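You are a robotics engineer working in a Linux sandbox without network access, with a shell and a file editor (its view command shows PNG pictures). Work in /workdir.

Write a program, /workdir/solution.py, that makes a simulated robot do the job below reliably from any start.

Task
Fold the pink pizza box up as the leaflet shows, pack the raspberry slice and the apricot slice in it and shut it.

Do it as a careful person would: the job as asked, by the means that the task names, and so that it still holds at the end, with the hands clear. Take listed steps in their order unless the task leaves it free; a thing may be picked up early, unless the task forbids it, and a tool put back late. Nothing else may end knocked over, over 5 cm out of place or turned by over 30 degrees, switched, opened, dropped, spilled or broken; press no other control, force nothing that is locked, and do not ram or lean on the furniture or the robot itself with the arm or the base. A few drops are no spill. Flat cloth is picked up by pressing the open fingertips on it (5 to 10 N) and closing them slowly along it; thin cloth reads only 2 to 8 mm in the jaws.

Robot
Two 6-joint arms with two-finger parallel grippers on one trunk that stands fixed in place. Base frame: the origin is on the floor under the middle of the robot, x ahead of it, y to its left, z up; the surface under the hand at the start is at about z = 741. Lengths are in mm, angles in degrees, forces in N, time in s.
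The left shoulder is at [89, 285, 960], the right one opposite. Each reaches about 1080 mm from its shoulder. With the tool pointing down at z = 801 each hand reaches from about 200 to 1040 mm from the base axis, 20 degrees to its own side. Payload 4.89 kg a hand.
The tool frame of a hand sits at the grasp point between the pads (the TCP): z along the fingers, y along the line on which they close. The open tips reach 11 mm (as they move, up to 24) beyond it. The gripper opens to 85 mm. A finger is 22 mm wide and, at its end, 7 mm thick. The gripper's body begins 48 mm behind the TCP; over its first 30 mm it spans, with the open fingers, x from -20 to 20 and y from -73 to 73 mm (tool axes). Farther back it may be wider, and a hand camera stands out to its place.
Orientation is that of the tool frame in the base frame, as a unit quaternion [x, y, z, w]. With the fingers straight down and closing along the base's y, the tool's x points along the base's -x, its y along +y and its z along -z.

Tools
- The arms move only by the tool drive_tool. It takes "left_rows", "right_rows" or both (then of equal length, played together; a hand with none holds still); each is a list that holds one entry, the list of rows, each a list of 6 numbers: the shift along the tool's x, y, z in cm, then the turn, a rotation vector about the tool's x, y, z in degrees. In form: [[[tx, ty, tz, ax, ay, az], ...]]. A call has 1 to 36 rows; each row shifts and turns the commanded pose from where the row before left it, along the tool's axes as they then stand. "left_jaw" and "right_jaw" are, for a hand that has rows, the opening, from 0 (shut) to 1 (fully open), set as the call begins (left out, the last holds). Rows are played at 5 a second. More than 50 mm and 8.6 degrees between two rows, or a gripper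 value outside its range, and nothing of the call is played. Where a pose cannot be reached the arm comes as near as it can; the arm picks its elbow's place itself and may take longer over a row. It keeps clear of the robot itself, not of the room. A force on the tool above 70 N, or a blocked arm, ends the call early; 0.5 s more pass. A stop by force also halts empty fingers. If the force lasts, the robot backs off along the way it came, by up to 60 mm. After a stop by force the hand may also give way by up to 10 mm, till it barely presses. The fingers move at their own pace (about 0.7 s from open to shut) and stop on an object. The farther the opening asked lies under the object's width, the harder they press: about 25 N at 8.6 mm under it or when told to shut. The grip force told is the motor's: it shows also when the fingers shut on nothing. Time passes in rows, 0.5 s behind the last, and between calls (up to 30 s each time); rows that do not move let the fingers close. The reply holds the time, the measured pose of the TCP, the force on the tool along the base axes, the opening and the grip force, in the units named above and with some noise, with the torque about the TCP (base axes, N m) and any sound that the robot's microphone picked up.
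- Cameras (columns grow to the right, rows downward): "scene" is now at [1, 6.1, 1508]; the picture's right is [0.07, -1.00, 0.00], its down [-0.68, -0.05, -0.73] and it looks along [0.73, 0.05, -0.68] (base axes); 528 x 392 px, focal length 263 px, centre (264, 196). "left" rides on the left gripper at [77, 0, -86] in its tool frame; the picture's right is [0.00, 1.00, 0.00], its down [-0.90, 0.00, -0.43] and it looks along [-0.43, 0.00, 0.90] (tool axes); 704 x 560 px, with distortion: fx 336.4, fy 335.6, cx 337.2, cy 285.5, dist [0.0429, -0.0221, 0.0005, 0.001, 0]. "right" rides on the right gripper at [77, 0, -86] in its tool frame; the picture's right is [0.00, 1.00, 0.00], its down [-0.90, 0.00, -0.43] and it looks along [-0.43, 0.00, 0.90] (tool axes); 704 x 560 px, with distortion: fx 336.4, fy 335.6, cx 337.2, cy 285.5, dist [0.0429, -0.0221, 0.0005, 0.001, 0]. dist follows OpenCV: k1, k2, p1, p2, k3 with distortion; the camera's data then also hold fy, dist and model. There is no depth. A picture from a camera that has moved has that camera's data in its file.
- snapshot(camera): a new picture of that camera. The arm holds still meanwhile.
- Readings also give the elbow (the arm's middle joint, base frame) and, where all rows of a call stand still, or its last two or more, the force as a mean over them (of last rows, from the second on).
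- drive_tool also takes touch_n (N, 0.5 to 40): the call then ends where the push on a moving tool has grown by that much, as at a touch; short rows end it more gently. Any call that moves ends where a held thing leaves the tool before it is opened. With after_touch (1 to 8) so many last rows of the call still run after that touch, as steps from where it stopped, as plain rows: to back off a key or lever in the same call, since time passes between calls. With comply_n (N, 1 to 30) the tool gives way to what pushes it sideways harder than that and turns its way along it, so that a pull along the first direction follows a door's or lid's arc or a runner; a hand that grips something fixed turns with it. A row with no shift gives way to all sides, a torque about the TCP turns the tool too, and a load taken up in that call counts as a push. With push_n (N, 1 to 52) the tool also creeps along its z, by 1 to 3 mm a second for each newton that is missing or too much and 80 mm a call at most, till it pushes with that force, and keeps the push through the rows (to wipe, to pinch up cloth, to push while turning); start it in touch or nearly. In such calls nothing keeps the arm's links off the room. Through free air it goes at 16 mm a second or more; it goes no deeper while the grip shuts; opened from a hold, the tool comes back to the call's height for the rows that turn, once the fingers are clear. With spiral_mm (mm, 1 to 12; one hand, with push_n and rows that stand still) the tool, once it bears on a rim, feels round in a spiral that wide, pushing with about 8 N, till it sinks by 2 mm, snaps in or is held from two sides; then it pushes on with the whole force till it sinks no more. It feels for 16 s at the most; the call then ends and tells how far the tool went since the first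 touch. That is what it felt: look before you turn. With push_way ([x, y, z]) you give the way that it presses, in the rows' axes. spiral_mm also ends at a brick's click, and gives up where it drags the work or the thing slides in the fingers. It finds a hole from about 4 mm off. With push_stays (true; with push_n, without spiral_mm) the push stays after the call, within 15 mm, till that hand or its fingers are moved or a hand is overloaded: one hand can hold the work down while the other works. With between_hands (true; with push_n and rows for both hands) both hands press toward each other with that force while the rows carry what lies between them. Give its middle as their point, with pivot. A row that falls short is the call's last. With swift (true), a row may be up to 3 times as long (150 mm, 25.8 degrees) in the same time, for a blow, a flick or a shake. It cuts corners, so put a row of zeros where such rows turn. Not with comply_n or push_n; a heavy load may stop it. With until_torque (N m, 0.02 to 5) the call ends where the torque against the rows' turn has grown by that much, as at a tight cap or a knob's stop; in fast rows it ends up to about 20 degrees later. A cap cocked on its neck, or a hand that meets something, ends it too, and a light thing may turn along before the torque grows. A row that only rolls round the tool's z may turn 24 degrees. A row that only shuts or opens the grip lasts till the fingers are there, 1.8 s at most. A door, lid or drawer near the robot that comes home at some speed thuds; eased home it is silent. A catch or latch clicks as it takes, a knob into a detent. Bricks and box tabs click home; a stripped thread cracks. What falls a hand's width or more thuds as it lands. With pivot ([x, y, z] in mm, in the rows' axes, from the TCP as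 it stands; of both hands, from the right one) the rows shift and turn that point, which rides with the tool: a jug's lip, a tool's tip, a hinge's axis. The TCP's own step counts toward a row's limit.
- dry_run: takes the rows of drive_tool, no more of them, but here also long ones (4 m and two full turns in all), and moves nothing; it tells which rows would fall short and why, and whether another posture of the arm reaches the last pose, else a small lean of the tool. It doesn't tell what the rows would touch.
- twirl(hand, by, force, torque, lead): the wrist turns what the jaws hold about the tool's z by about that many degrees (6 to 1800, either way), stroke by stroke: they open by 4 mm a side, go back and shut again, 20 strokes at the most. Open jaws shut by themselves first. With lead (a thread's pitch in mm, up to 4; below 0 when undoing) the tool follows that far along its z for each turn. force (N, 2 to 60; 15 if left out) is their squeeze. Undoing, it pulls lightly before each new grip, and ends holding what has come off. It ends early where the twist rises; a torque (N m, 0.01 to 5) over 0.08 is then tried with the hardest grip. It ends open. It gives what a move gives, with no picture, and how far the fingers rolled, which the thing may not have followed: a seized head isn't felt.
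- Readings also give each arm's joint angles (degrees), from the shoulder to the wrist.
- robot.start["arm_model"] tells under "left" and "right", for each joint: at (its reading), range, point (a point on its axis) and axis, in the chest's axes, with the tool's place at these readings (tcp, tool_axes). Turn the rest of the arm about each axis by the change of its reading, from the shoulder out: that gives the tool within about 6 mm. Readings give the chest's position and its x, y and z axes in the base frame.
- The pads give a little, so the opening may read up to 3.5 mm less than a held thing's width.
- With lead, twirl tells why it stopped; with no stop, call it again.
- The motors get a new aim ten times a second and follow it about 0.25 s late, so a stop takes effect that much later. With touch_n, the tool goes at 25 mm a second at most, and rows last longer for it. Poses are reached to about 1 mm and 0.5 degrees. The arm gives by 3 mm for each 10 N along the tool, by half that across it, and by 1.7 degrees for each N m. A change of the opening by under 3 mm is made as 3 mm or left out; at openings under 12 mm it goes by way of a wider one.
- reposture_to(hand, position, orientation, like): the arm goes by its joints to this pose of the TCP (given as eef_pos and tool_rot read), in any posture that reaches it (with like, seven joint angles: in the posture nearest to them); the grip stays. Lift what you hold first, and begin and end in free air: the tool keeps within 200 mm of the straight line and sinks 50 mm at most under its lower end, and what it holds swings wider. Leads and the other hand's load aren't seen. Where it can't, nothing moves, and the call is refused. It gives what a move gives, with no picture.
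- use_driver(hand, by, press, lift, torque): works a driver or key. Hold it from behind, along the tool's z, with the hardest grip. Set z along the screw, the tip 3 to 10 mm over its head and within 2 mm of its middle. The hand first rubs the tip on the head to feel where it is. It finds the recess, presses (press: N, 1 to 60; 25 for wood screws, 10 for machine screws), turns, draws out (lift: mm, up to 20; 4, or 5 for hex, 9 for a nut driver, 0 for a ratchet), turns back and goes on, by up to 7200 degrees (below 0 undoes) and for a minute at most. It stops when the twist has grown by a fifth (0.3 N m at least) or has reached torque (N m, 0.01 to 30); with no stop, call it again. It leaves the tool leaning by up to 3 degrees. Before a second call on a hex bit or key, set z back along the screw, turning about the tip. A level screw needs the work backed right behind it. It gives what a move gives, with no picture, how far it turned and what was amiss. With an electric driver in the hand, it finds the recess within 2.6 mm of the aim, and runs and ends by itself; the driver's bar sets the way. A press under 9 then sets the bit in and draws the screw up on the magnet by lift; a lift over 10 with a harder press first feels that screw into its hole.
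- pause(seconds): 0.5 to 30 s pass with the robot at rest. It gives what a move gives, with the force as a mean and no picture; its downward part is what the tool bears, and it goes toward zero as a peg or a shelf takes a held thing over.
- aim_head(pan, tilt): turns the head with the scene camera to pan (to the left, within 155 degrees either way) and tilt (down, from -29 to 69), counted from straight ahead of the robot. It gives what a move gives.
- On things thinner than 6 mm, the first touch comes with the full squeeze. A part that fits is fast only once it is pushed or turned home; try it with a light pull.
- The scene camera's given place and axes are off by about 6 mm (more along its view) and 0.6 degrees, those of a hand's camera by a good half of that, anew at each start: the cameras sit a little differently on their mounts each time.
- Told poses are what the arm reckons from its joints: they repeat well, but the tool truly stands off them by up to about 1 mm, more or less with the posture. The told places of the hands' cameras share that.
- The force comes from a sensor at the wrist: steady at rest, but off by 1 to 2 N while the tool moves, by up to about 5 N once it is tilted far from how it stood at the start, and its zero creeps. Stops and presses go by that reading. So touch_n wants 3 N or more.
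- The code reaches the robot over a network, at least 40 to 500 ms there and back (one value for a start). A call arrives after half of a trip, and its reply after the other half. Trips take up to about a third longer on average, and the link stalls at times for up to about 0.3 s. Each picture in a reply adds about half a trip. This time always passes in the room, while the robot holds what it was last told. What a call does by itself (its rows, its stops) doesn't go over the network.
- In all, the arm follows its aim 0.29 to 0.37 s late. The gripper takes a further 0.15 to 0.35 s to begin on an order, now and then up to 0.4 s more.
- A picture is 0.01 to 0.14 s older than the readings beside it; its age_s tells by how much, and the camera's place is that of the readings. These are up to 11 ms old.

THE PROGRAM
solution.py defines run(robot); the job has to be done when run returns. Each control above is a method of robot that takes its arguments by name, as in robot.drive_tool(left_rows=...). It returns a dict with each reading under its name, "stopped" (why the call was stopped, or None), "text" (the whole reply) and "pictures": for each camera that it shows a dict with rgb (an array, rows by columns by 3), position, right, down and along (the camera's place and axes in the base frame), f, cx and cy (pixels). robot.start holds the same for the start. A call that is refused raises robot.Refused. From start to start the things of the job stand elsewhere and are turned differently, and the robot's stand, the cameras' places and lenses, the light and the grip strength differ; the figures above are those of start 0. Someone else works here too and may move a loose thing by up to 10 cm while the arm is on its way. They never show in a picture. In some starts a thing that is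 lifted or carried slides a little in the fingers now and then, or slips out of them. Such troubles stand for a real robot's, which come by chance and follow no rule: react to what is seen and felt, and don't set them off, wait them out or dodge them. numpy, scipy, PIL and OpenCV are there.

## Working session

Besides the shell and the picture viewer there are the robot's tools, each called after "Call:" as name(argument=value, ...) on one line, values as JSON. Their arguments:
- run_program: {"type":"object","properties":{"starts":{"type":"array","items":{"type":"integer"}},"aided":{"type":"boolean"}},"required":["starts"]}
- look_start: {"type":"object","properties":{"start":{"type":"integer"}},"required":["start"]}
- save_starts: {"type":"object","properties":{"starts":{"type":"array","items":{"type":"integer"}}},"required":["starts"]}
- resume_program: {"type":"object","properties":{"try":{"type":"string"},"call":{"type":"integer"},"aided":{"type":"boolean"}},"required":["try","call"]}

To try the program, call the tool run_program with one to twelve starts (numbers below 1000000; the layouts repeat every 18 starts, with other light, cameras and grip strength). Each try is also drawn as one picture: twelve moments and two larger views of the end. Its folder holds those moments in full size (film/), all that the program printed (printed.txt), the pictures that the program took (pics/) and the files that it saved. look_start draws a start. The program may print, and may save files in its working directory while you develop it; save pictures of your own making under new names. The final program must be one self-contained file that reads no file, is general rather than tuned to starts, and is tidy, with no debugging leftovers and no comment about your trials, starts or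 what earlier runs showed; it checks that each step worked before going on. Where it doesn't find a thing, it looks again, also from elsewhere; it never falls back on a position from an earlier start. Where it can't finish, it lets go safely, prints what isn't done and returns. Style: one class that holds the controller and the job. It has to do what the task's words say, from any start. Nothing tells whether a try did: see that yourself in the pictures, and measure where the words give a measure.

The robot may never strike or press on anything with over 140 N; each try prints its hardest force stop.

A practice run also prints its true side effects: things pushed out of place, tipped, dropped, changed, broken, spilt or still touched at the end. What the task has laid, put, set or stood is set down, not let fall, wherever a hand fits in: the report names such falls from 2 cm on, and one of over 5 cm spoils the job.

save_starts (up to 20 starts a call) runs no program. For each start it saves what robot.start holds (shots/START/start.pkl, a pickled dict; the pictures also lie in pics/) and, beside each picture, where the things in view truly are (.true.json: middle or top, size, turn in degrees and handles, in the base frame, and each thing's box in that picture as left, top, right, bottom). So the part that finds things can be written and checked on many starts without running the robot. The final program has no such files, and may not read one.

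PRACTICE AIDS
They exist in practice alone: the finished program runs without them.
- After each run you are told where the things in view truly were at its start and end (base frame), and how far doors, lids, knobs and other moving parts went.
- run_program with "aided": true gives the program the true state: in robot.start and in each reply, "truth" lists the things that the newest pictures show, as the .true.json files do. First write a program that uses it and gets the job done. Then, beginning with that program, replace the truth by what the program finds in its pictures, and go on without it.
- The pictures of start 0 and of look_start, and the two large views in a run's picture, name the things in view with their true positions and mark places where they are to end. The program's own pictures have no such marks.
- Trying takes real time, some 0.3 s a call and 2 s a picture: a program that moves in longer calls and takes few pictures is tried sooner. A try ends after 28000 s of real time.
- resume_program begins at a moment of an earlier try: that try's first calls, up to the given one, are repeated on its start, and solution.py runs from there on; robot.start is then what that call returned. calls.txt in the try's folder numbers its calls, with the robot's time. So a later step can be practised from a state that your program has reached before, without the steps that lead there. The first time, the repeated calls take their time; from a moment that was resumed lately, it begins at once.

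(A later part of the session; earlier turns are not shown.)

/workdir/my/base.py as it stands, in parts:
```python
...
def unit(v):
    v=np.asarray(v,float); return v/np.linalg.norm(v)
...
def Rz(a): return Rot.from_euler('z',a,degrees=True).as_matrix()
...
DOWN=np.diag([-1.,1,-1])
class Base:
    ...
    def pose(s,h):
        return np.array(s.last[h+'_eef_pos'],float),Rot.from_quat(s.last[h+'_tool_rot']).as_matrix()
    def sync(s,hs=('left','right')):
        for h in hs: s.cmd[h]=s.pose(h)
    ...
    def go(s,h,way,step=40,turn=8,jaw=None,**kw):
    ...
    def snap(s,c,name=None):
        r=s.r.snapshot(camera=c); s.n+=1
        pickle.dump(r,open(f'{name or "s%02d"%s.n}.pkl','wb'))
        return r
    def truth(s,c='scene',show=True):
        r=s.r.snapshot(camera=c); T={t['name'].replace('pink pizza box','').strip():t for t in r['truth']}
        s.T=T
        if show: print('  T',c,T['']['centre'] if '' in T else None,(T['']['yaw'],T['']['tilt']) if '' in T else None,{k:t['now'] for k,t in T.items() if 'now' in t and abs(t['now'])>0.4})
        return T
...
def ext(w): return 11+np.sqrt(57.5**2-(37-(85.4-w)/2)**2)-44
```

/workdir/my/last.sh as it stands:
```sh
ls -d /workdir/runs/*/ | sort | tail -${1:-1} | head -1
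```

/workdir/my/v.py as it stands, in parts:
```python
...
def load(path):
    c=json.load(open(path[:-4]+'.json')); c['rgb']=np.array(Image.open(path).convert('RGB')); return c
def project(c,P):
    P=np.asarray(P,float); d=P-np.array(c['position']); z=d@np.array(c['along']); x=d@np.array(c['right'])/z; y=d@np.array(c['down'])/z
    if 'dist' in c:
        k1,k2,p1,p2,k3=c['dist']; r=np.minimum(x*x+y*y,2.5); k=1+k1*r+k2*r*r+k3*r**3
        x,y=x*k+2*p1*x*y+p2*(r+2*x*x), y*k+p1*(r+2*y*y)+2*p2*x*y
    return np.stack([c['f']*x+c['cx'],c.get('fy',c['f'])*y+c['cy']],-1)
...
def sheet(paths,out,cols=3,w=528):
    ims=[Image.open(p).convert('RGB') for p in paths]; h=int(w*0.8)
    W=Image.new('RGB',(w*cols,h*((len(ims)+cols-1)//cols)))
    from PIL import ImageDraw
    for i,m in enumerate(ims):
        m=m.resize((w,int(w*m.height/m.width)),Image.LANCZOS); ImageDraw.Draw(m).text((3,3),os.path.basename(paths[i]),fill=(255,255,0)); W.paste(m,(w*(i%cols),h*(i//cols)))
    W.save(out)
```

```bash
cd /workdir
cat > my/exp.py <<'E'
import sys
def tool(yaw=0,lean=0,toward=0):
    a=np.radians(toward)
    return Rot.from_rotvec(np.radians(lean)*np.array([-np.sin(a),np.cos(a),0])).as_matrix()@Rz(yaw)@DOWN
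def cs(a): return np.cos(np.radians(a)),np.sin(np.radians(a))
class X(Base):
    def __init__(s,robot):
        sys.stdout=open('log.txt','w',buffering=1); np.set_printoptions(suppress=True)
        super().__init__(robot); s.w={h:s.last[h+'_grip_width'] for h in ('left','right')}; s.z=None; s.calls=0
        s.see()
    def see(s,*cams,tag=''):
        T={}
        for c in cams or ('scene',): T.update(s.truth(c,False))
        if '' in T:
            s.c=np.array(T['']['centre']); 
            if s.z is None: s.z=T['']['foot_top_z'][0]-0.2
            s.c[2]=s.z; s.yaw=T['']['yaw']; s.B=Rz(s.yaw)
        s.T=T
        print('  T',tag,[T['']['centre'],T['']['yaw'],T['']['tilt']] if '' in T else None,{k:t['now'] for k,t in sorted(T.items()) if 'now' in t and abs(t['now'])>0.4})
    def W(s,p,R,w):
        R=s.B@R; return s.c+s.B@np.array(p,float)-R[:,2]*(ext(w)-0.7),R
    def tip(s,h):
        p,R=s.pose(h); return s.B.T@(p+R[:,2]*(ext(s.last[h+'_grip_width'])-0.7)-s.c)
    def mv(s,h,pts,R=None,w=None,tag='',free=False,**kw):
        if w is not None: s.w[h]=w; kw['jaw']=min(1,w/85)
        way=[s.W(*(p if len(p)==2 else (p,R)),s.w[h]) for p in pts]
        ok=s.go(h,way,**kw)
        err=s.B.T@(s.pose(h)[0]-way[-1][0])
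        x=[l for l in s.last['text'].split('\n') if not l.startswith(('left_','right_','chest','head','clock','left joints','right joints','stopped'))]
        if tag or x or (ok and np.linalg.norm(err)>3): print(tag,s.last['clock'],h,'tip',s.tip(h).round(1),'err',err.round(1),'F',(s.B.T@s.last[h+'_force']).round(1),'w',s.last[h+'_grip_width'],s.last[h+'_gripper_force'],*x)
        if free: s.sync([h])
        return ok
    def up(s,h,z=70):
        p=s.tip(h); R=s.B.T@s.pose(h)[1]; s.sync([h]); s.mv(h,[(p[0],p[1],z)],R,free=True,step=25)
    def hold(s,h,x,y,R,n=35,z=70):
        s.mv(h,[(x,y,z),(x,y,14)],R,w=0)
        s.mv(h,[(x,y,9)]*4,R,push_n=n,push_way=[float(v) for v in R.T@[0,0,-1]],push_stays=True,tag='hold')
    def lift(s,h,H,n,L,R,d=4.5,to=50,half=11):
        H=np.array(H,float); n=np.array(n,float)
        pt=lambda u,z:(*(H+n*(u+half)),z)
        s.mv(h,[pt(L+6,60),pt(L+6,8)],R,w=0)
        s.mv(h,[pt(L+6,2),pt(L+5,-.4),pt(L+2,-.4),pt(L-1,-.4),pt(L-d,-.4),pt(L-d,-.4)]+[pt((L-d)*cs(a)[0],(L-d)*cs(a)[1]) for a in list(range(5,to+1,5))+[to]*2],R,tag='lift')
        return pt
    def fold(s,h,H,n,L,R,end,d=4.5,r=None,cam='right'):
        pt=s.lift(h,H,n,L,R,d,55)
        r=r or L-11
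        s.mv(h,[pt(L,L*.85),pt(L+5,L*.5),pt(L+5,8),pt(L+4,1)]+[pt(L*cs(a)[0]+1,max(1,L*cs(a)[1]-11)) for a in list(range(20,91,10))+[90]*2],R,step=15,tag='up')
        arc=[pt(r*cs(a)[0]+1.4*cs(a)[1],1.4+r*cs(a)[1]-1.4*cs(a)[0]) for a in list(range(100,end,10))+[end]]
        s.mv(h,arc+arc[-1:]*3,R,tag='over'); s.see(cam,'scene')
        s.mv(h,arc[::-2]+[pt(15,r),pt(20,70)],R); s.see(cam,'scene')
    def ear(s,h,sx,sy,R,end=160,hx=11,hy=8,r=28,z=6,cam='right'):
        pts=[]
        for a in list(range(0,end,15))+[end]:
            c,n=cs(a); u=np.array([-n,c]); m=np.array([c,n])
            off=1.4+hx*abs(c)+hy*abs(n)
            q=np.array([81.5,66])+u*r+m*off
            pts.append((sx*q[0],sy*q[1],z))
        s.mv(h,[(sx*112,sy*(66+r),65),(sx*112,sy*(66+r),z)],R,w=0)
        s.mv(h,pts+pts[-1:]*3,R,step=12,tag='ear'); s.see(cam,'scene')
        e=pts[-1]
        s.mv(h,[(sx*30,sy*52,z+3),(sx*30,sy*60,65)],R,step=15); s.see(cam,'scene')
E
cat my/base.py my/exp.py > solution.py; cat >> solution.py <<'E'
def run(robot):
    s=X(robot)
    # portraits of the left hand
    T=np.column_stack([[0,1,0],[-0.9028,0,-0.43],[-0.43,0,0.9028]])
    C=np.column_stack([[-1,0,0],[0,0,1],[0,1,0]]); R=Rot.from_matrix(C@T.T).as_matrix()
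    s.go('left',[([650,170,900],Rz(-90)@DOWN)],jaw=1)
    s.go('right',[(np.array([650,-70,960])-R@[77,0,-86],R)]); s.snap('right','open')
    s.go('left',[s.cmd['left']]*5,jaw=0); s.snap('right','shut')
    s.go('left',[([650,170,900],DOWN)]); s.snap('right','side'); s.w['left']=0
    s.sync()
    HR=tool(90,30,-90); HL=tool(-90,30,90); D=tool()
    s.mv('right',[(-80,-200,200)],HR,w=0,free=True)
    s.mv('left',[(0,50,60),(0,50,8)],D)
    s.mv('left',[(0,50,3)]*3+[(-90,90,3)],D,step=8,push_n=8); s.up('left'); s.see()
    s.mv('left',[(-140,30,70)],D)
    s.hold('right',0,-35,HR)
    s.fold('left',(-81.5,25),(-1,0),39.5,D,146)
    s.fold('left',(81.5,25),(1,0),39.5,D,146)
    E=tool(0,15,90)
    s.ear('left',1,1,E,z=7.5); s.ear('left',-1,1,E,z=7.5)
    s.mv('left',[(0,80,70)],HL)
    s.up('right'); E=tool(0,20,-90); s.mv('right',[(0,-100,70)],E)
    s.hold('left',0,40,HL)
    s.ear('right',1,-1,E,z=8,cam='left'); s.ear('right',-1,-1,E,z=8,cam='left')
    s.see('right')
E
```

```text
(no output)
```

Call:
run_program(starts=[14], aided=true)

```text
start 14: the program ran to its end; ended at 133 s after 68 calls; force stops 0; side effects: bake box is still touched; picture: runs/008_start14/film.png
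truly, at the start (base frame, mm): pink pizza box middle [808.0, 7.0, 747.0], turned -7.0 degrees; raspberry slice middle [708.0, -200.0, 766.0], turned 22.0 degrees; pink pizza box inside top [808.0, 9.0, 749.0], turned -7.0 degrees; apricot slice middle [748.0, -323.0, 766.0], turned -10.0 degrees; pink pizza box left back ear middle [719.0, 106.0, 747.0], turned to 0.0 degrees (shut 90.0, open 0.0); pink pizza box left side middle [708.0, 19.0, 747.0], turned to 0.0 degrees (shut 90.0, open 0.0); pastry board middle [758.0, -280.0, 752.0], turned -103.0 degrees; pink pizza box left lid wing middle [738.0, 191.0, 747.0], turned to 0.0 degrees (shut 90.0, open 0.0); pink pizza box left front ear middle [697.0, -70.0, 747.0], turned to -0.0 degrees (shut 90.0, open 0.0); pink pizza box back wall middle [819.0, 95.0, 747.0], turned to -0.0 degrees (shut 90.0, open 0.0); pink pizza box inner wall middle [792.0, -126.0, 747.0], turned to 0.0 degrees (shut 90.0, open 0.0); pink pizza box lid middle [829.0, 178.0, 747.0], turned to 0.0 degrees (shut 90.0, open 0.0); pink pizza box wall top middle [795.0, -104.0, 747.0], turned to 0.0 degrees (shut 90.0, open 0.0); pink pizza box front wall middle [798.0, -81.0, 747.0], turned to -0.0 degrees (shut 90.0, open 0.0); pink pizza box lid flap middle [838.0, 256.0, 747.0], turned to 0.0 degrees (shut 90.0, open 0.0)
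truly, at the end (base frame, mm): pink pizza box middle [746.0, 49.0, 747.0], turned -6.0 degrees; raspberry slice middle [708.0, -200.0, 766.0], turned 22.0 degrees; pink pizza box inside top [746.0, 50.0, 749.0], turned -6.0 degrees; apricot slice middle [748.0, -323.0, 766.0], turned -10.0 degrees; pink pizza box back wall middle [756.0, 137.0, 747.0], turned to 0.0 degrees (shut 90.0, open 0.0); pink pizza box right back ear middle [821.0, 108.0, 774.0], turned to 86.0 degrees (shut 90.0, open 0.0); pink pizza box front wall middle [736.0, -40.0, 747.0], turned to 0.0 degrees (shut 90.0, open 0.0); pink pizza box wall top middle [734.0, -62.0, 747.0], turned to -0.0 degrees (shut 90.0, open 0.0); pink pizza box right side middle [835.0, 39.0, 765.0], turned to 67.5 degrees (shut 90.0, open 0.0); pink pizza box left back ear middle [655.0, 147.0, 747.0], turned to 0.0 degrees (shut 90.0, open 0.0); pink pizza box inner wall middle [731.0, -85.0, 747.0], turned to -0.0 degrees (shut 90.0, open 0.0); pink pizza box left front ear middle [636.0, -30.0, 747.0], turned to 0.0 degrees (shut 90.0, open 0.0); pink pizza box left side middle [646.0, 60.0, 747.0], turned to 0.0 degrees (shut 90.0, open 0.0); pink pizza box lid middle [765.0, 220.0, 747.0], turned to -0.0 degrees (shut 90.0, open 0.0); pink pizza box right lid wing middle [856.0, 212.0, 747.0], turned to 0.0 degrees (shut 90.0, open 0.0); pink pizza box left lid wing middle [674.0, 232.0, 747.0], turned to 0.0 degrees (shut 90.0, open 0.0)
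truly, parts that move: pink pizza box left back ear turns from 90 (shut) to 0 (open) degrees: 0 at the start, 0 to 0 on the way, 0 at the end; pink pizza box left side turns from 90 (shut) to 0 (open) degrees: 0 at the start, 0 to 0 on the way, 0 at the end; pink pizza box left lid wing turns from 90 (shut) to 0 (open) degrees: 0 at the start, 0 to 0 on the way, 0 at the end; pink pizza box left front ear turns from 90 (shut) to 0 (open) degrees: -0 at the start, -0 to -0 on the way, 0 at the end; pink pizza box back wall turns from 90 (shut) to 0 (open) degrees: -0 at the start, -0 to -0 on the way, 0 at the end; pink pizza box inner wall turns from 90 (shut) to 0 (open) degrees: 0 at the start, 0 to 0 on the way, -0 at the end; pink pizza box lid turns from 90 (shut) to 0 (open) degrees: 0 at the start, 0 to 0 on the way, -0 at the end; pink pizza box wall top turns from 90 (shut) to 0 (open) degrees: 0 at the start, 0 to 0 on the way, -0 at the end
```

```bash
cd /workdir; cat $(sh my/last.sh)/log.txt; ls $(sh my/last.sh)/pics | grep png | tr '\n' ' '
```

```text
  T  [[808.0, 7.0, 747.0], -7.0, 0] {}
 27.6 left tip [-89.4  90.2  65. ] err [-1.8  1.1 -5. ] F [-0.2 -0.2 -0.1] w 0.0 21.3
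  T  [[741.0, 49.0, 747.0], -6.0, 0] {}
hold 34.6 right tip [ -0.1 -34.7   8.3] err [-0.2  0.2 -0.8] F [-7.1 -1.7 32.7] w 0.0 16.0
lift 42.2 left tip [-112.4   25.9   28. ] err [ 0.2  0.8 -0.7] F [-0.2  0.7  0. ] w 0.0 20.4
up 46.2 left tip [-93.2  25.4  27.9] err [ 0.2  0.3 -0.6] F [ 0.4  0.  -0.1] w 0.0 20.8
over 49.3 left tip [-69.4  25.2  18.5] err [ 0.3  0.1 -0. ] F [-0.4  0.4  0. ] w 0.0 21.0
  T  [[744.0, 49.0, 747.0], -6.0, 0] {}
  T  [[744.0, 49.0, 747.0], -6.0, 0] {}
lift 61.9 left tip [116.1  25.8  31.5] err [3.3 0.7 2.8] F [8.5 0.3 2.8] w 0.0 15.9
up 65.9 left tip [94.9 26.2 30.3] err [1.3 1.1 1.8] F [4.6 0.8 1.7] w 0.0 16.8
over 68.8 left tip [72.4 26.2 22.5] err [2.5 1.1 4. ] F [5.1 0.  5. ] w 0.0 16.1
  T  [[744.0, 49.0, 747.0], -6.0, 0] {'right back ear': -3.7, 'right front ear': -3.7, 'right side': 136.1}
  T  [[744.0, 49.0, 747.0], -6.0, 0] {'right back ear': -1.1, 'right front ear': -1.0, 'right side': 75.5}
ear 79.7 left tip [59.  45.3  8.1] err [0.6 0.5 0.6] F [-0.3  0.3 -0.1] w 0.0 20.8
  T  [[744.0, 49.0, 747.0], -6.0, 0] {'right back ear': 155.2, 'right front ear': -1.0, 'right side': 72.3}
  T  [[744.0, 49.0, 747.0], -6.0, 0] {'right back ear': 86.0, 'right front ear': -1.0, 'right side': 68.0}
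ear 91.0 left tip [-58.2  45.4   8.1] err [0.1 0.7 0.6] F [ 0.8 -0.  -0.1] w 0.0 21.0
  T  [[744.0, 49.0, 747.0], -6.0, 0] {'right back ear': 86.0, 'right front ear': -1.0, 'right side': 68.0}
  T  [[744.0, 49.0, 747.0], -6.0, 0] {'right back ear': 86.0, 'right front ear': -1.0, 'right side': 68.0}
 100.9 right tip [ -2.8 -35.1  51.4] err [ -1.8  -0.4 -18.5] F [ 1.   1.1 -1.6] w 0.0 20.1
hold 109.0 left tip [ 0.6 40.6  7.7] err [ 0.5  0.7 -1.4] F [-9.2 -0.7 31.9] w 0.0 15.9
ear 116.2 right tip [ 58.3 -44.2   7.2] err [ 0.1  0.5 -0.8] F [ 0.7  0.5 -0.4] w 0.0 19.5
  T  [[745.0, 49.0, 747.0], -6.0, 0] {'right back ear': 86.0, 'right front ear': 153.3, 'right side': 73.2}
  T  [[746.0, 49.0, 747.0], -6.0, 0] {'right back ear': 86.0, 'right front ear': 85.0, 'right side': 67.5}
ear 127.5 right tip [-58.6 -45.1   7.6] err [-0.2 -0.4 -0.4] F [ 1.4  0.6 -0.7] w 0.0 19.7
  T  [[746.0, 49.0, 747.0], -6.0, 0] {'right back ear': 86.0, 'right front ear': 85.0, 'right side': 67.5}
  T  [[746.0, 49.0, 747.0], -6.0, 0] {'right back ear': 86.0, 'right front ear': 85.0, 'right side': 67.5}
  T  [[746.0, 49.0, 747.0], -6.0, 0] {'right back ear': 86.0, 'right side': 67.5}
000_left.png 000_right.png 000_scene.png 001_scene.png 005_right.png 007_right.png 010_right.png 017_scene.png 028_right.png 029_scene.png 031_right.png 032_scene.png 039_right.png 040_scene.png 042_right.png 043_scene.png 047_right.png 048_scene.png 050_right.png 051_scene.png 055_right.png 056_scene.png 058_right.png 059_scene.png 070_left.png 071_scene.png 073_left.png 074_scene.png 078_left.png 079_scene.png 081_left.png 082_scene.png 083_right.png 
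```

```bash
cd /workdir && python3 - <<'E'
import sys,pickle; sys.path.insert(0,'my')
from v import *
d='runs/008_start14/'
ims=[]
for n,ax in (('open',1),('shut',1),('side',0)):
    r=pickle.load(open(d+n+'.pkl','rb')); c=r['pictures']['right']; print(r.keys())
    p=np.array([650,170,900.]); R=(Rot.from_euler('z',-90 if ax else 0,degrees=True).as_matrix())@np.diag([-1,1,-1.])
    Z,U=np.meshgrid(np.arange(-150,40,.25),np.arange(-40 if not ax else -20,110 if not ax else 85,.25),indexing='ij')
    off=R[:,0]*-12 if ax else R[:,1]*-8
    P=p+off+Z[...,None]*R[:,2]+U[...,None]*R[:,ax]*(1)
    uv=project(c,P).astype(np.float32); o=cv2.remap(c['rgb'],uv[...,0],uv[...,1],cv2.INTER_CUBIC)
    o=(255*(o/255.)**.5).astype(np.uint8)
    for i in range(0,o.shape[0],40): o[i,::3]=(255,0,0); cv2.putText(o,str(int(Z[i,0])),(0,i),0,.4,(255,255,0))
    for j in range(0,o.shape[1],40): o[::3,j]=(255,0,0); cv2.putText(o,str(int(U[0,j])),(j,750),0,.4,(255,255,0))
    ims.append(o)
Image.fromarray(np.hstack(ims)).save('my/b.png')
sheet([d+'pics/'+n+'.png' for n in ('028_right','042_right','050_right','073_left','083_right','082_scene')],'my/a.png')
E
```

```text
dict_keys(['stopped', 'text', 'taken', 'truth', 'pictures'])
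dict_keys(['stopped', 'text', 'taken', 'truth', 'pictures'])
dict_keys(['stopped', 'text', 'taken', 'truth', 'pictures'])
```

View /workdir/my/b.png

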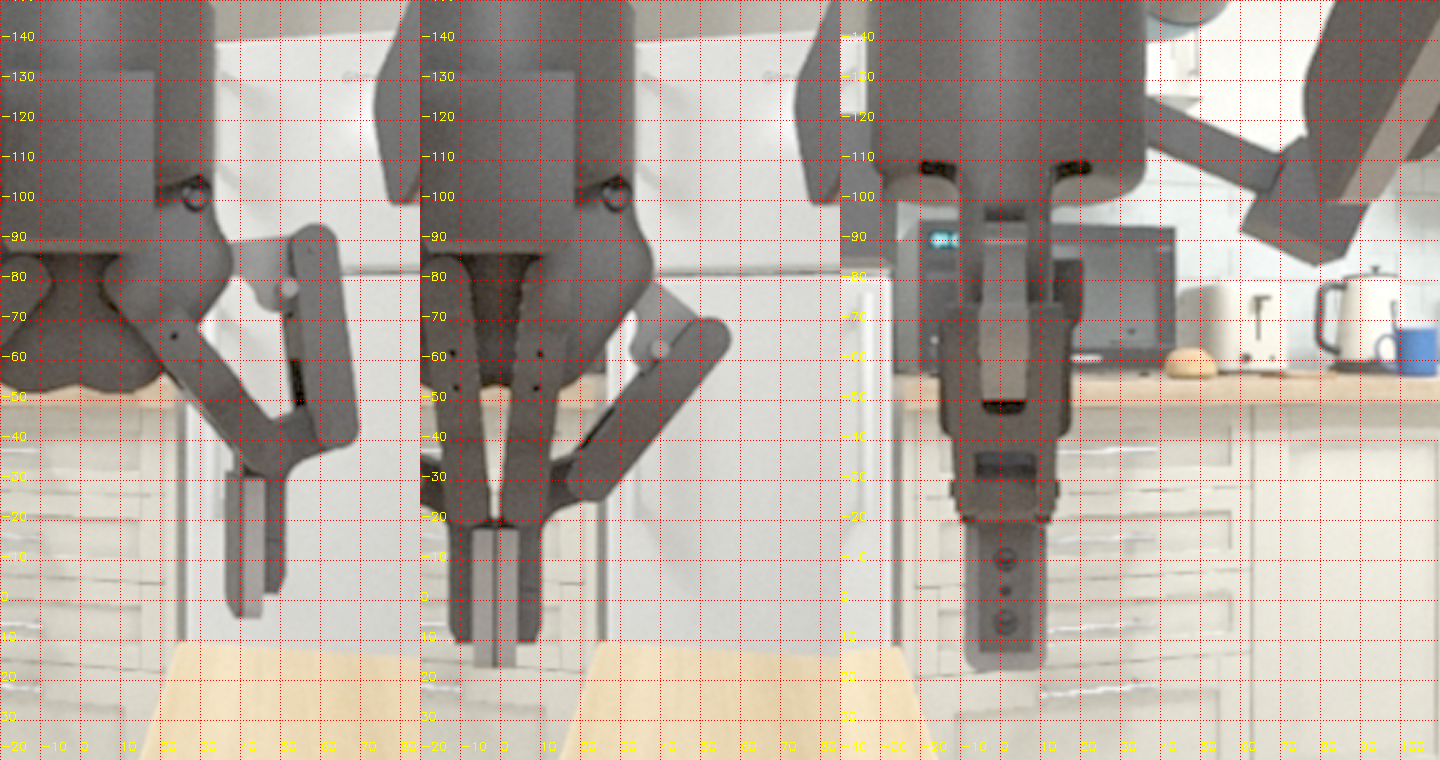

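View /workdir/my/a.png

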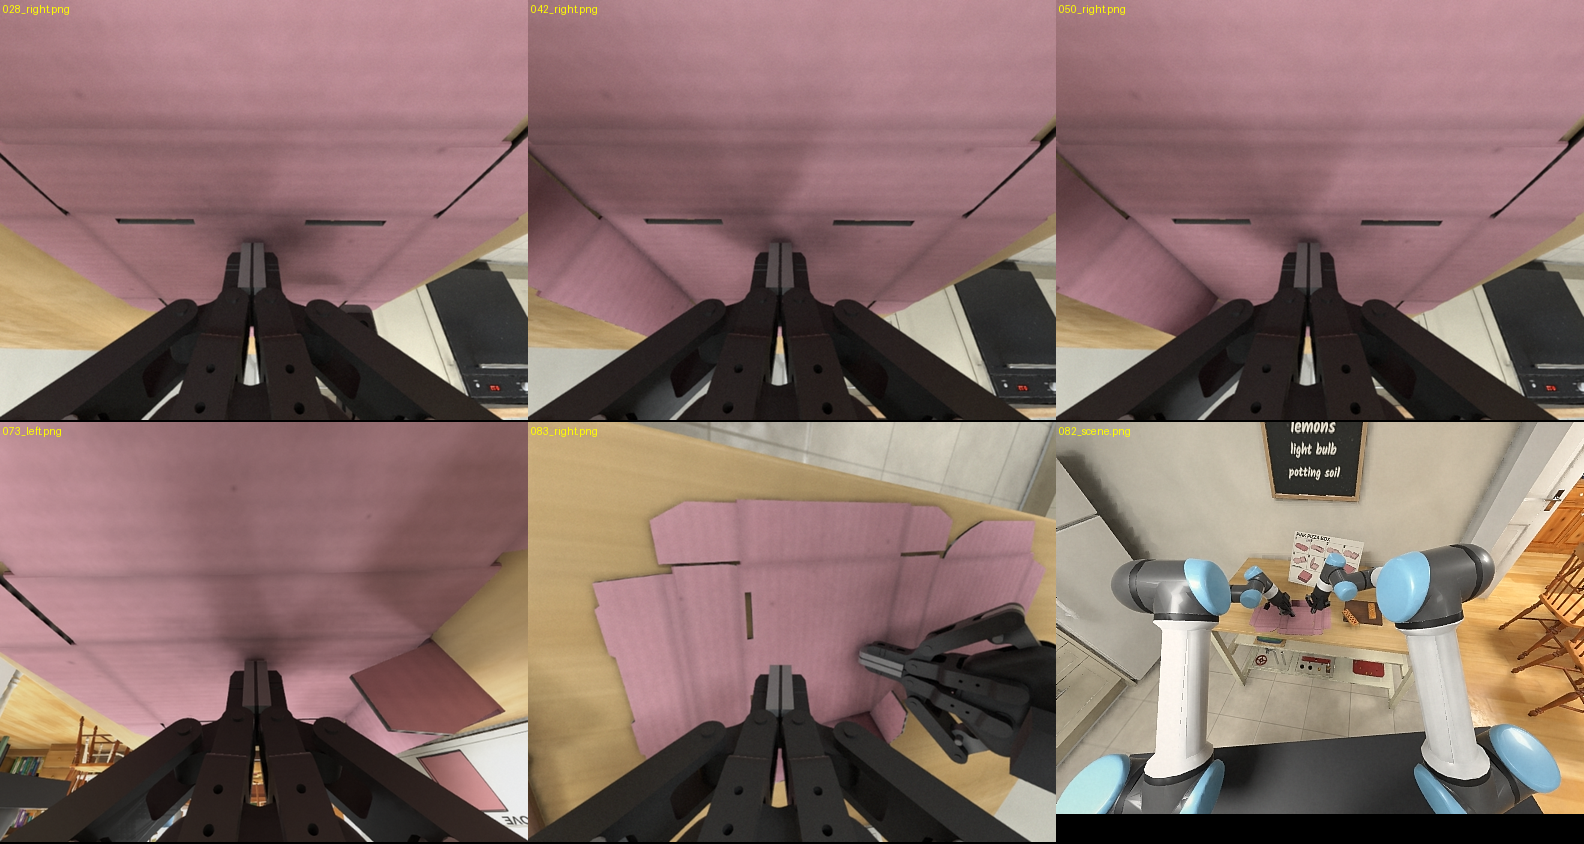

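```bash
cd /workdir
python3 - <<'E'
s=open('my/exp.py').read()
a=s.index('    def hold'); b=s.index('    def fold')
s=s[:a]+'''    def hold(s,h,x,y,R,n=38,z=70,bias=(0,0)):
        s.mv(h,[(x,y,z),(x,y,14)],R,w=0)
        way=unit([-.17+bias[0],bias[1],-1])
        s.mv(h,[(x,y,9)]*4,R,push_n=n,push_way=[float(v) for v in R.T@way],push_stays=True,tag='hold')
    def lift(s,h,H,n,L,R,f=10,to=50,half=11):
        H=np.array(H,float); n=np.array(n,float)
        pt=lambda u,z:(*(H+n*(u+half)),z)
        s.mv(h,[pt(L+6,60),pt(L+6,8),pt(L+6,2),pt(L+5,-.3),pt(L+2,-.3)],R,w=0)
        way=[float(v) for v in R.T@[*-n,0]]
        s.mv(h,[pt(L,-.3)]*5,R,push_n=f,push_way=way,tag='pre')
        s.mv(h,[pt(L*cs(a)[0],L*cs(a)[1]) for a in list(range(5,to+1,5))+[to]*2],R,push_n=f,push_way=way,tag='lift')
        s.mv(h,[pt(L*cs(to)[0]+12,L*cs(to)[1]+3)]*2,R,free=True)
        return pt
'''+s[b:]
s=s.replace("def fold(s,h,H,n,L,R,end,d=4.5","def fold(s,h,H,n,L,R,end,d=10").replace("s.mv(h,[(sx*112,sy*(66+r),65),(sx*112,sy*(66+r),z)]","s.mv(h,[(sx*122,sy*(66+r),65),(sx*122,sy*(66+r),z)]")
s=s.replace("s.see(cam,'scene')","s.see('scene')")
s+='''    def jaw(s,A,t,w,x=0):
        j=np.array(cs(t)); q=np.array(A)-j*w/2
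        return (x,q[0],q[1]),tool(0,t,-90)
    def front(s):
        h='right'
        s.lift(h,(0,-69),(0,-1),84.5,tool(),f=8,to=65,half=7); s.see('right')
        w=38; way=[]
        for a in range(25,91,8):
            c,n=cs(a); way.append(s.jaw((-69-72*c-9-12*c,1.4+72*n-3),20,w))
        s.mv(h,[s.jaw((-175,70),20,w),s.jaw((-175,25),20,w)],w=w)
        s.mv(h,way+way[-1:]*2,step=15,tag='up'); s.see('right')
        way=[]
        for a in range(0,91,10):
            c,n=cs(a); m=np.array([-c,n]); way.append(s.jaw(np.array([-68,42])+32*np.array([n,c])+(1.4+7*max(0,-m@cs(20)))*m,20,w))
        s.mv(h,way+way[-1:]*2,tag='over'); s.see('right')
        for b,t in ((20,20),(40,15),(55,10),(70,5),(80,0),(90,0),(96,0)):
            c,n=cs(b); A=np.array([-63+26*c+1.4*n,41.4-26*n+1.4*c]); w=(A[0]+70.4)/cs(t)[0]
            s.mv(h,[s.jaw(A,t,w)]*4,w=w,step=4,tag=f'b{b}'); s.see('right')
        s.mv(h,[(0,-66,18)]*3+[(0,-66,70)],tool(),w=30,step=15); s.see('right')
'''
open('my/exp.py','w').write(s)
E
cat my/base.py my/exp.py > solution.py; cat >> solution.py <<'E'
def run(robot):
    s=X(robot)
    HR=tool(90,30,-90); HL=tool(-90,30,90); D=tool()
    s.mv('right',[(-80,-200,200)],HR,w=0,free=True)
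    s.mv('left',[(0,50,60),(0,50,8)],D)
    s.mv('left',[(0,50,3)]*3+[(-90,90,3)],D,step=8,push_n=8); s.up('left'); s.see()
    s.mv('left',[(-140,30,70)],D)
    s.hold('right',0,-35,HR)
    s.fold('left',(-81.5,25),(-1,0),39.5,D,160)
    s.fold('left',(81.5,25),(1,0),39.5,D,160)
    E=tool(0,15,90)
    s.ear('left',1,1,E,z=7.5,end=166); s.ear('left',-1,1,E,z=7.5,end=166)
    s.mv('left',[(0,80,70)],HL)
    s.up('right'); E=tool(0,20,-90); s.mv('right',[(0,-100,70)],E)
    s.hold('left',0,45,HL)
    s.ear('right',1,-1,E,z=8,end=166); s.ear('right',-1,-1,E,z=8,end=166)
    s.front()
E
```

```text
(no output)
```

Call:
run_program(starts=[14], aided=true)

```text
start 14: the program ran to its end; ended at 162 s after 78 calls; force stops 0; side effects: bake box is still touched; picture: runs/009_start14/film.png
truly, at the start (base frame, mm): pink pizza box middle [808.0, 7.0, 747.0], turned -7.0 degrees; raspberry slice middle [708.0, -200.0, 766.0], turned 22.0 degrees; pink pizza box inside top [808.0, 9.0, 749.0], turned -7.0 degrees; apricot slice middle [748.0, -323.0, 766.0], turned -10.0 degrees; pink pizza box left back ear middle [719.0, 106.0, 747.0], turned to 0.0 degrees (shut 90.0, open 0.0); pink pizza box left side middle [708.0, 19.0, 747.0], turned to 0.0 degrees (shut 90.0, open 0.0); pastry board middle [758.0, -280.0, 752.0], turned -103.0 degrees; pink pizza box left lid wing middle [738.0, 191.0, 747.0], turned to 0.0 degrees (shut 90.0, open 0.0); pink pizza box left front ear middle [697.0, -70.0, 747.0], turned to -0.0 degrees (shut 90.0, open 0.0); pink pizza box back wall middle [819.0, 95.0, 747.0], turned to -0.0 degrees (shut 90.0, open 0.0); pink pizza box inner wall middle [792.0, -126.0, 747.0], turned to 0.0 degrees (shut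 90.0, open 0.0); pink pizza box lid middle [829.0, 178.0, 747.0], turned to 0.0 degrees (shut 90.0, open 0.0); pink pizza box wall top middle [795.0, -104.0, 747.0], turned to 0.0 degrees (shut 90.0, open 0.0); pink pizza box front wall middle [798.0, -81.0, 747.0], turned to -0.0 degrees (shut 90.0, open 0.0); pink pizza box lid flap middle [838.0, 256.0, 747.0], turned to 0.0 degrees (shut 90.0, open 0.0)
truly, at the end (base frame, mm): pink pizza box middle [732.0, 50.0, 747.0], turned -8.0 degrees; raspberry slice middle [708.0, -200.0, 766.0], turned 22.0 degrees; pink pizza box inside top [732.0, 52.0, 749.0], turned -8.0 degrees; apricot slice middle [748.0, -323.0, 766.0], turned -10.0 degrees; pink pizza box back wall middle [745.0, 138.0, 747.0], turned to 0.0 degrees (shut 90.0, open 0.0); pink pizza box front wall middle [719.0, -38.0, 747.0], turned to 0.1 degrees (shut 90.0, open 0.0); pink pizza box wall top middle [716.0, -60.0, 747.0], turned to -0.0 degrees (shut 90.0, open 0.0); pink pizza box left back ear middle [645.0, 152.0, 747.0], turned to 0.0 degrees (shut 90.0, open 0.0); pink pizza box right back ear middle [844.0, 123.0, 747.0], turned to 0.0 degrees (shut 90.0, open 0.0); pink pizza box inner wall middle [712.0, -82.0, 747.0], turned to 0.2 degrees (shut 90.0, open 0.0); pink pizza box left side middle [632.0, 65.0, 747.0], turned to 0.0 degrees (shut 90.0, open 0.0); pink pizza box lid middle [757.0, 221.0, 747.0], turned to -0.0 degrees (shut 90.0, open 0.0); pink pizza box right side middle [832.0, 35.0, 747.0], turned to 0.4 degrees (shut 90.0, open 0.0); pink pizza box right front ear middle [819.0, -53.0, 747.0], turned to 0.0 degrees (shut 90.0, open 0.0); pink pizza box left front ear middle [619.0, -24.0, 747.0], turned to 0.0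 degrees (shut 90.0, open 0.0); pink pizza box left lid wing middle [667.0, 237.0, 747.0], turned to 0.0 degrees (shut 90.0, open 0.0)
truly, parts that move: pink pizza box left back ear turns from 90 (shut) to 0 (open) degrees: 0 at the start, 0 to 0 on the way, 0 at the end; pink pizza box left side turns from 90 (shut) to 0 (open) degrees: 0 at the start, 0 to 0 on the way, 0 at the end; pink pizza box left lid wing turns from 90 (shut) to 0 (open) degrees: 0 at the start, 0 to 0 on the way, 0 at the end; pink pizza box left front ear turns from 90 (shut) to 0 (open) degrees: -0 at the start, -0 to -0 on the way, 0 at the end; pink pizza box back wall turns from 90 (shut) to 0 (open) degrees: -0 at the start, -0 to -0 on the way, 0 at the end; pink pizza box inner wall turns from 90 (shut) to 0 (open) degrees: 0 at the start, 0 to 0.2 on the way, 0.2 at the end; pink pizza box lid turns from 90 (shut) to 0 (open) degrees: 0 at the start, 0 to 0 on the way, -0 at the end; pink pizza box wall top turns from 90 (shut) to 0 (open) degrees: 0 at the start, 0 to 0 on the way, -0 at the end
```

```bash
cd /workdir; cat > my/log.sh <<'E'
cat $(sh /workdir/my/last.sh $1)/log.txt | sed "s/left /L/g; s/right /R/g; s/back ear/be/g; s/front ear/fe/g; s/'//g; s/\.0,/,/g; s/  */ /g"
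E
sh my/log.sh
```

```text
 T [[808, 7, 747.0], -7, 0] {}
 12.8 Ltip [-89.7 89.5 66.6] err [-1.4 0. -3.4] F [ 0.4 0.2 -0.9] w 85.2 0.1
 T [[731, 49, 747.0], -8, 0] {}
hold 20.0 Rtip [ -0.4 -35.2 8.2] err [-0.7 -0.4 -1. ] F [-0.8 -2.6 35.1] w 0.0 16.6
pre 24.4 Ltip [-130.7 25.4 1.1] err [1.7 0.3 1.4] F [-10.4 1.9 3.3] w 0.0 16.2
lift 28.0 Ltip [-90.3 24.8 33.2] err [24.9 -0.2 0.8] F [-0.2 0.6 -0.2] w 0.0 19.1
 29.5 Ltip [-101.6 24.8 36.5] err [25.6 -0.3 1.1] F [ 1. 0.3 -0.5] w 0.0 19.1
up 34.7 Ltip [-93.9 25.3 28.4] err [-0.4 0.5 -0.1] F [-0.2 0.7 -0.5] w 0.0 18.9
over 37.8 Ltip [-66. 24.9 12.2] err [ 0.2 0.1 -0.3] F [1.2 0.7 0.5] w 0.0 19.1
 T [[732, 50, 747.0], -8, 0] {}
 T [[732, 50, 747.0], -8, 0] {}
pre 46.9 Ltip [131. 25.7 0.6] err [-1.2 0.9 0.9] F [ 9.4 0.2 -0.4] w 0.0 16.2
lift 50.6 Ltip [99.1 25. 31.7] err [-16.1 0.1 -0.7] F [1. 0.2 0.3] w 0.0 19.1
 52.1 Ltip [111.4 26. 35. ] err [-15.7 1.1 -0.4] F [-0.5 0.3 -0.2] w 0.0 19.3
up 56.2 Ltip [93.2 24.1 28.4] err [-0.3 -1. -0.1] F [ 0.9 0.1 -0.1] w 0.0 18.8
over 59.2 Ltip [65.8 24.4 12.4] err [-0.4 -0.7 -0.1] F [0.3 0.3 0.3] w 0.0 19.5
 T [[732, 50, 747.0], -8, 0] {}
 T [[732, 50, 747.0], -8, 0] {}
ear 69.7 Ltip [61. 41.6 7.4] err [-0.2 -0.7 -0.1] F [ 0. 0.4 -0.7] w 0.0 18.7
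 T [[732, 50, 747.0], -8, 0] {}
 T [[732, 50, 747.0], -8, 0] {}
ear 80.4 Ltip [-61.3 41.3 7.3] err [-0.3 -0.9 -0.2] F [ 0.3 0.2 -0.3] w 0.0 18.9
 T [[732, 50, 747.0], -8, 0] {}
 T [[732, 50, 747.0], -8, 0] {}
 89.2 Rtip [ -2.7 -35. 48.7] err [ -1.5 1. -21.2] F [ 1.4 1.9 -1.6] w 0.0 21.1
hold 97.1 Ltip [-1.3 44.1 7.5] err [-1.6 -0.6 -1.7] F [-5. -0.4 37.1] w 0.0 15.5
ear 105.1 Rtip [ 60.5 -42.2 7.6] err [-0.5 0. -0.4] F [ 1.2 1. -1.2] w 0.0 21.2
 T [[731, 50, 747.0], -8, 0] {}
 T [[731, 50, 747.0], -8, 0] {}
ear 115.9 Rtip [-62.2 -42.5 8.1] err [-0.9 -0.3 0.1] F [ 1.5 0.7 -1.2] w 0.0 20.7
 T [[731, 50, 747.0], -8, 0] {}
 T [[731, 50, 747.0], -8, 0] {}
pre 124.3 Rtip [ -0.2 -156.9 0.5] err [-0.2 3.7 0.8] F [ 1.2 -7.4 1.2] w 0.0 20.7
lift 128.4 Rtip [ -0.7 -88.1 76.7] err [-0.7 23.7 0.1] F [ 0.2 0. -0.4] w 0.0 21.5
 129.8 Rtip [ -0.6 -99.8 80. ] err [-0.5 24. 0.4] F [ 0.3 0.6 -0.5] w 0.0 21.2
 T [[732, 50, 747.0], -8, 0] {}
up 136.1 Rtip [ 0.1 -97.2 63.8] err [ 0.1 0.1 -0.1] F [ 1.6 0.3 -1.2] w 38.1 0.0
 T [[732, 50, 747.0], -8, 0] {}
over 140.3 Rtip [ -0.4 -54.1 36.9] err [-0.4 -0.3 -0. ] F [ 1.5 0.8 -1.1] w 38.1 0.0
 T [[732, 50, 747.0], -8, 0] {}
b20 143.2 Rtip [ -0. -54.7 28.2] err [ 0.1 -0.5 0.2] F [ 0.9 0.7 -0.7] w 34.8 0.1
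 T [[732, 50, 747.0], -8, 0] {}
b40 146.0 Rtip [ 0. -56.3 22.1] err [ 0.2 -0. 0.1] F [ 1. 0.8 -0.6] w 28.8 0.1
 T [[732, 50, 747.0], -8, 0] {}
b55 148.5 Rtip [ -0.1 -59.1 18.9] err [ 0.1 -0.4 0.1] F [ 1. 0.7 -0.7] w 24.0 0.1
 T [[732, 50, 747.0], -8, 0] {}
b70 151.0 Rtip [ -0.3 -62.1 16.9] err [-0.2 -0.5 0.2] F [ 0.7 0.7 -0.4] w 18.0 0.1
 T [[732, 50, 747.0], -8, 0] {}
b80 153.5 Rtip [ -0.3 -63.9 16.2] err [-0.1 -0.1 0.2] F [ 0.4 0.7 -0.4] w 12.9 0.1
 T [[732, 50, 747.0], -8, 0] {}
b90 156.1 Rtip [ -0.5 -66.1 15. ] err [-0.4 -0.1 -0.4] F [ 0.5 0.3 -0.2] w 8.1 0.1
 T [[732, 50, 747.0], -8, 0] {}
b96 158.5 Rtip [ -0.2 -67.2 15.1] err [-0.1 0.1 -0.3] F [0.7 0.6 0.1] w 6.0 0.0
 T [[732, 50, 747.0], -8, 0] {}
 T [[732, 50, 747.0], -8, 0] {}
```

```bash
cd /workdir && head -12 runs/009_start14/calls.txt; cat my/base.py my/exp.py > solution.py; cat >> solution.py <<'E'
def run(robot):
    s=X(robot); h='left'
    def test(name,sx,R,w,half,d,z0=-0.5):
        print('##',name,sx,d)
        pt=lambda u,z:(sx*(121+half+u),25,z)
        s.mv(h,[pt(6,25)]*3+[pt(6,4),pt(6,4)],R,w=w); f0=np.array(s.last[h+'_force'])
        s.mv(h,[pt(5,z0),pt(2,z0),pt(0,z0),pt(-d/2,z0)]+[pt(-d,z0)]*3,R)
        for z in (0,2,4,6,9):
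            if z: s.mv(h,[pt(-d,z)]*4,R)
            t=s.tip(h); F=s.B.T@(s.last[h+'_force']-f0)
            print(f'  z{z}: u {sx*t[0]-121-half:.1f} z {t[2]:.1f} N {sx*F[0]:.1f} Fz {F[2]:.1f}',end=' |')
            if z and sx*F[0]<1.5: break
        print()
        s.mv(h,[pt(6,10),pt(6,25)],R)
    for d in (3,4.5,6): test('side',-1,tool(),0,11,d)
    test('side lean out',-1,tool(0,2,180),0,11,4.5,-0.1)
    test('side lean in',-1,tool(0,2,0),0,11,4.5,-0.1)
    s.see()
    for d in (3,4.5,6): test('back',-1,tool(-90),0,7,d)
    test('back lean out',-1,tool(-90,3,180),0,7,4.5,-0.1)
    test('back lean in',-1,tool(-90,3,0),0,7,4.5,-0.1)
    s.see()
    for d in (3,5,7): test('pad',-1,tool(-90,4,180),70,-35,d,2.4)
    s.see()
    for d in (3,4.5,6): test('side',1,tool(),0,11,d)
    s.see()
E
```

```text
1 0.2 s snapshot
2 3.7 s drive_tool
3 6.9 s drive_tool
4 11.2 s drive_tool
5 12.8 s drive_tool
6 13.2 s snapshot
7 15.2 s drive_tool
8 18.1 s drive_tool
9 20.0 s drive_tool
10 22.4 s drive_tool
11 24.4 s drive_tool
12 28.0 s drive_tool
```

Call:
resume_program(try="009_start14", call=9, aided=true)

```text
start 14: the program ran to its end; ended at 238 s after 113 calls; force stops 0; side effects: bake box is still touched; picture: runs/010_start14/film.png
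truly, at the start (base frame, mm): pink pizza box middle [808.0, 7.0, 747.0], turned -7.0 degrees; raspberry slice middle [708.0, -200.0, 766.0], turned 22.0 degrees; pink pizza box inside top [808.0, 9.0, 749.0], turned -7.0 degrees; apricot slice middle [748.0, -323.0, 766.0], turned -10.0 degrees; pink pizza box left back ear middle [719.0, 106.0, 747.0], turned to 0.0 degrees (shut 90.0, open 0.0); pink pizza box left side middle [708.0, 19.0, 747.0], turned to 0.0 degrees (shut 90.0, open 0.0); pastry board middle [758.0, -280.0, 752.0], turned -103.0 degrees; pink pizza box left lid wing middle [738.0, 191.0, 747.0], turned to 0.0 degrees (shut 90.0, open 0.0); pink pizza box left front ear middle [697.0, -70.0, 747.0], turned to -0.0 degrees (shut 90.0, open 0.0); pink pizza box back wall middle [819.0, 95.0, 747.0], turned to -0.0 degrees (shut 90.0, open 0.0); pink pizza box inner wall middle [792.0, -126.0, 747.0], turned to 0.0 degrees (shut 90.0, open 0.0); pink pizza box lid middle [829.0, 178.0, 747.0], turned to 0.0 degrees (shut 90.0, open 0.0); pink pizza box wall top middle [795.0, -104.0, 747.0], turned to 0.0 degrees (shut 90.0, open 0.0); pink pizza box front wall middle [798.0, -81.0, 747.0], turned to -0.0 degrees (shut 90.0, open 0.0); pink pizza box lid flap middle [838.0, 256.0, 747.0], turned to 0.0 degrees (shut 90.0, open 0.0)
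truly, at the end (base frame, mm): pink pizza box middle [733.0, 50.0, 747.0], turned -9.0 degrees; raspberry slice middle [708.0, -200.0, 766.0], turned 22.0 degrees; pink pizza box inside top [733.0, 52.0, 749.0], turned -9.0 degrees; apricot slice middle [748.0, -323.0, 766.0], turned -10.0 degrees; pink pizza box front wall middle [720.0, -38.0, 747.0], turned to 0.1 degrees (shut 90.0, open 0.0); pink pizza box right side middle [833.0, 35.0, 747.0], turned to -0.0 degrees (shut 90.0, open 0.0); pink pizza box wall top middle [716.0, -60.0, 747.0], turned to -0.0 degrees (shut 90.0, open 0.0); pink pizza box right back ear middle [846.0, 122.0, 747.0], turned to 0.0 degrees (shut 90.0, open 0.0); pink pizza box inner wall middle [713.0, -82.0, 747.0], turned to -0.0 degrees (shut 90.0, open 0.0); pink pizza box left front ear middle [620.0, -23.0, 747.0], turned to 0.0 degrees (shut 90.0, open 0.0); pink pizza box right front ear middle [819.0, -54.0, 747.0], turned to 0.0 degrees (shut 90.0, open 0.0); pink pizza box left side middle [633.0, 66.0, 747.0], turned to 0.1 degrees (shut 90.0, open 0.0); pink pizza box back wall middle [747.0, 138.0, 747.0], turned to 0.0 degrees (shut 90.0, open 0.0); pink pizza box right lid wing middle [850.0, 209.0, 747.0], turned to 0.0 degrees (shut 90.0, open 0.0); pink pizza box left back ear middle [647.0, 153.0, 747.0], turned to 0.0 degrees (shut 90.0, open 0.0); pink pizza box lid middle [759.0, 220.0, 747.0], turned to -0.0 degrees (shut 90.0, open 0.0)
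truly, parts that move: pink pizza box left back ear turns from 90 (shut) to 0 (open) degrees: 0 at the start, 0 to 0 on the way, 0 at the end; pink pizza box left side turns from 90 (shut) to 0 (open) degrees: 0 at the start, 0 to 10.4 on the way, 0.1 at the end; pink pizza box left lid wing turns from 90 (shut) to 0 (open) degrees: 0 at the start, 0 to 0 on the way, 0 at the end; pink pizza box left front ear turns from 90 (shut) to 0 (open) degrees: -0 at the start, -0 to -0 on the way, 0 at the end; pink pizza box back wall turns from 90 (shut) to 0 (open) degrees: -0 at the start, -0 to -0 on the way, 0 at the end; pink pizza box inner wall turns from 90 (shut) to 0 (open) degrees: 0 at the start, 0 to 0 on the way, -0 at the end; pink pizza box lid turns from 90 (shut) to 0 (open) degrees: 0 at the start, 0 to 0 on the way, -0 at the end; pink pizza box wall top turns from 90 (shut) to 0 (open) degrees: 0 at the start, 0 to 0 on the way, -0 at the end
```

```bash
cd /workdir; sh my/log.sh | grep -v Ltip
```

```text
 T [[731, 50, 747.0], -8, 0] {}
## side -1 3
 z4: u 1.3 z -0.5 N 13.4 Fz -5.8 | z6: u -4.2 z 5.2 N 0.5 Fz -0.8 |
## side -1 4.5
 z6: u 1.6 z -0.1 N 14.8 Fz -8.3 | z9: u -5.5 z 8.6 N 1.1 Fz -1.2 |
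## side -1 6
 z6: u 1.6 z -0.6 N 19.6 Fz -7.3 | z9: u -7.1 z 8.7 N 0.3 Fz 0.2 |
## side lean out -1 4.5
 z0: u -2.9 z -0.3 N 7.8 Fz 1.4 | z2: u -3.0 z 0.2 N 7.0 Fz -1.7 | z4: u -3.2 z 2.0 N 6.4 Fz -2.3 | z6: u -3.3 z 3.8 N 5.6 Fz -3.2 | z9: u -3.8 z 6.4 N 5.1 Fz -3.7 |
## side lean in -1 4.5
 z0: u -3.0 z 0.4 N 8.6 Fz 4.1 | z2: u -3.1 z 0.6 N 6.9 Fz -0.3 | z4: u -3.3 z 1.7 N 6.9 Fz -0.6 | z6: u -3.6 z 3.5 N 6.6 Fz -1.6 | z9: u -5.4 z 9.0 N 0.3 Fz -0.1 |
 T [[733, 50, 747.0], -9, 0] {Lside: 0.6}
## back -1 3
 z4: u 2.3 z -0.9 N 12.8 Fz -5.9 | z6: u -3.5 z 5.8 N 1.1 Fz -0.3 |
## back -1 4.5
 z6: u 2.6 z -0.7 N 17.9 Fz -8.2 | z9: u -5.0 z 8.5 N -0.2 Fz -0.5 |
## back -1 6
 z6: u 1.6 z -0.3 N 18.0 Fz -6.9 | z9: u -7.0 z 8.3 N -0.2 Fz -0.5 |
## back lean out -1 4.5
 z6: u 1.6 z -0.6 N 16.5 Fz -8.4 | z9: u -5.4 z 8.2 N -0.0 Fz -0.4 |
## back lean in -1 4.5
 z4: u 2.3 z -0.9 N 18.7 Fz -5.4 | z6: u -5.4 z 5.7 N 0.8 Fz -0.5 |
 T [[733, 50, 747.0], -9, 0] {}
## pad -1 3
 z0: u -2.1 z 2.6 N 6.0 Fz 1.8 | z2: u -2.0 z 2.6 N 5.9 Fz 2.1 | z4: u -1.8 z 3.2 N 4.8 Fz -0.4 | z6: u -1.7 z 4.7 N 3.6 Fz -1.5 | z9: u -2.1 z 7.9 N 2.7 Fz -1.6 |
## pad -1 5
 z6: u -2.6 z 4.6 N 7.2 Fz -1.6 | z9: u -2.9 z 7.7 N 6.2 Fz -2.8 |
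## pad -1 7
 z9: u -3.6 z 7.6 N 9.5 Fz -2.2 |
 T [[734, 50, 747.0], -9, 0] {}
## side 1 3
 z0: u -0.3 z -0.0 N 4.1 Fz -0.9 | z2: u -0.4 z 2.2 N 4.5 Fz -2.3 | z4: u -0.5 z 3.7 N 4.6 Fz -3.1 | z6: u -2.3 z 6.4 N -0.2 Fz -1.3 |
## side 1 4.5
 z4: u -1.0 z 4.1 N 6.9 Fz -2.1 | z6: u -1.5 z 6.0 N 6.8 Fz -2.6 | z9: u -1.9 z 8.1 N 6.6 Fz -2.7 |
## side 1 6
 z6: u -2.5 z 6.9 N 9.7 Fz -3.0 | z9: u -5.4 z 9.7 N -0.4 Fz -1.0 |
 T [[733, 50, 747.0], -9, 0] {}
```

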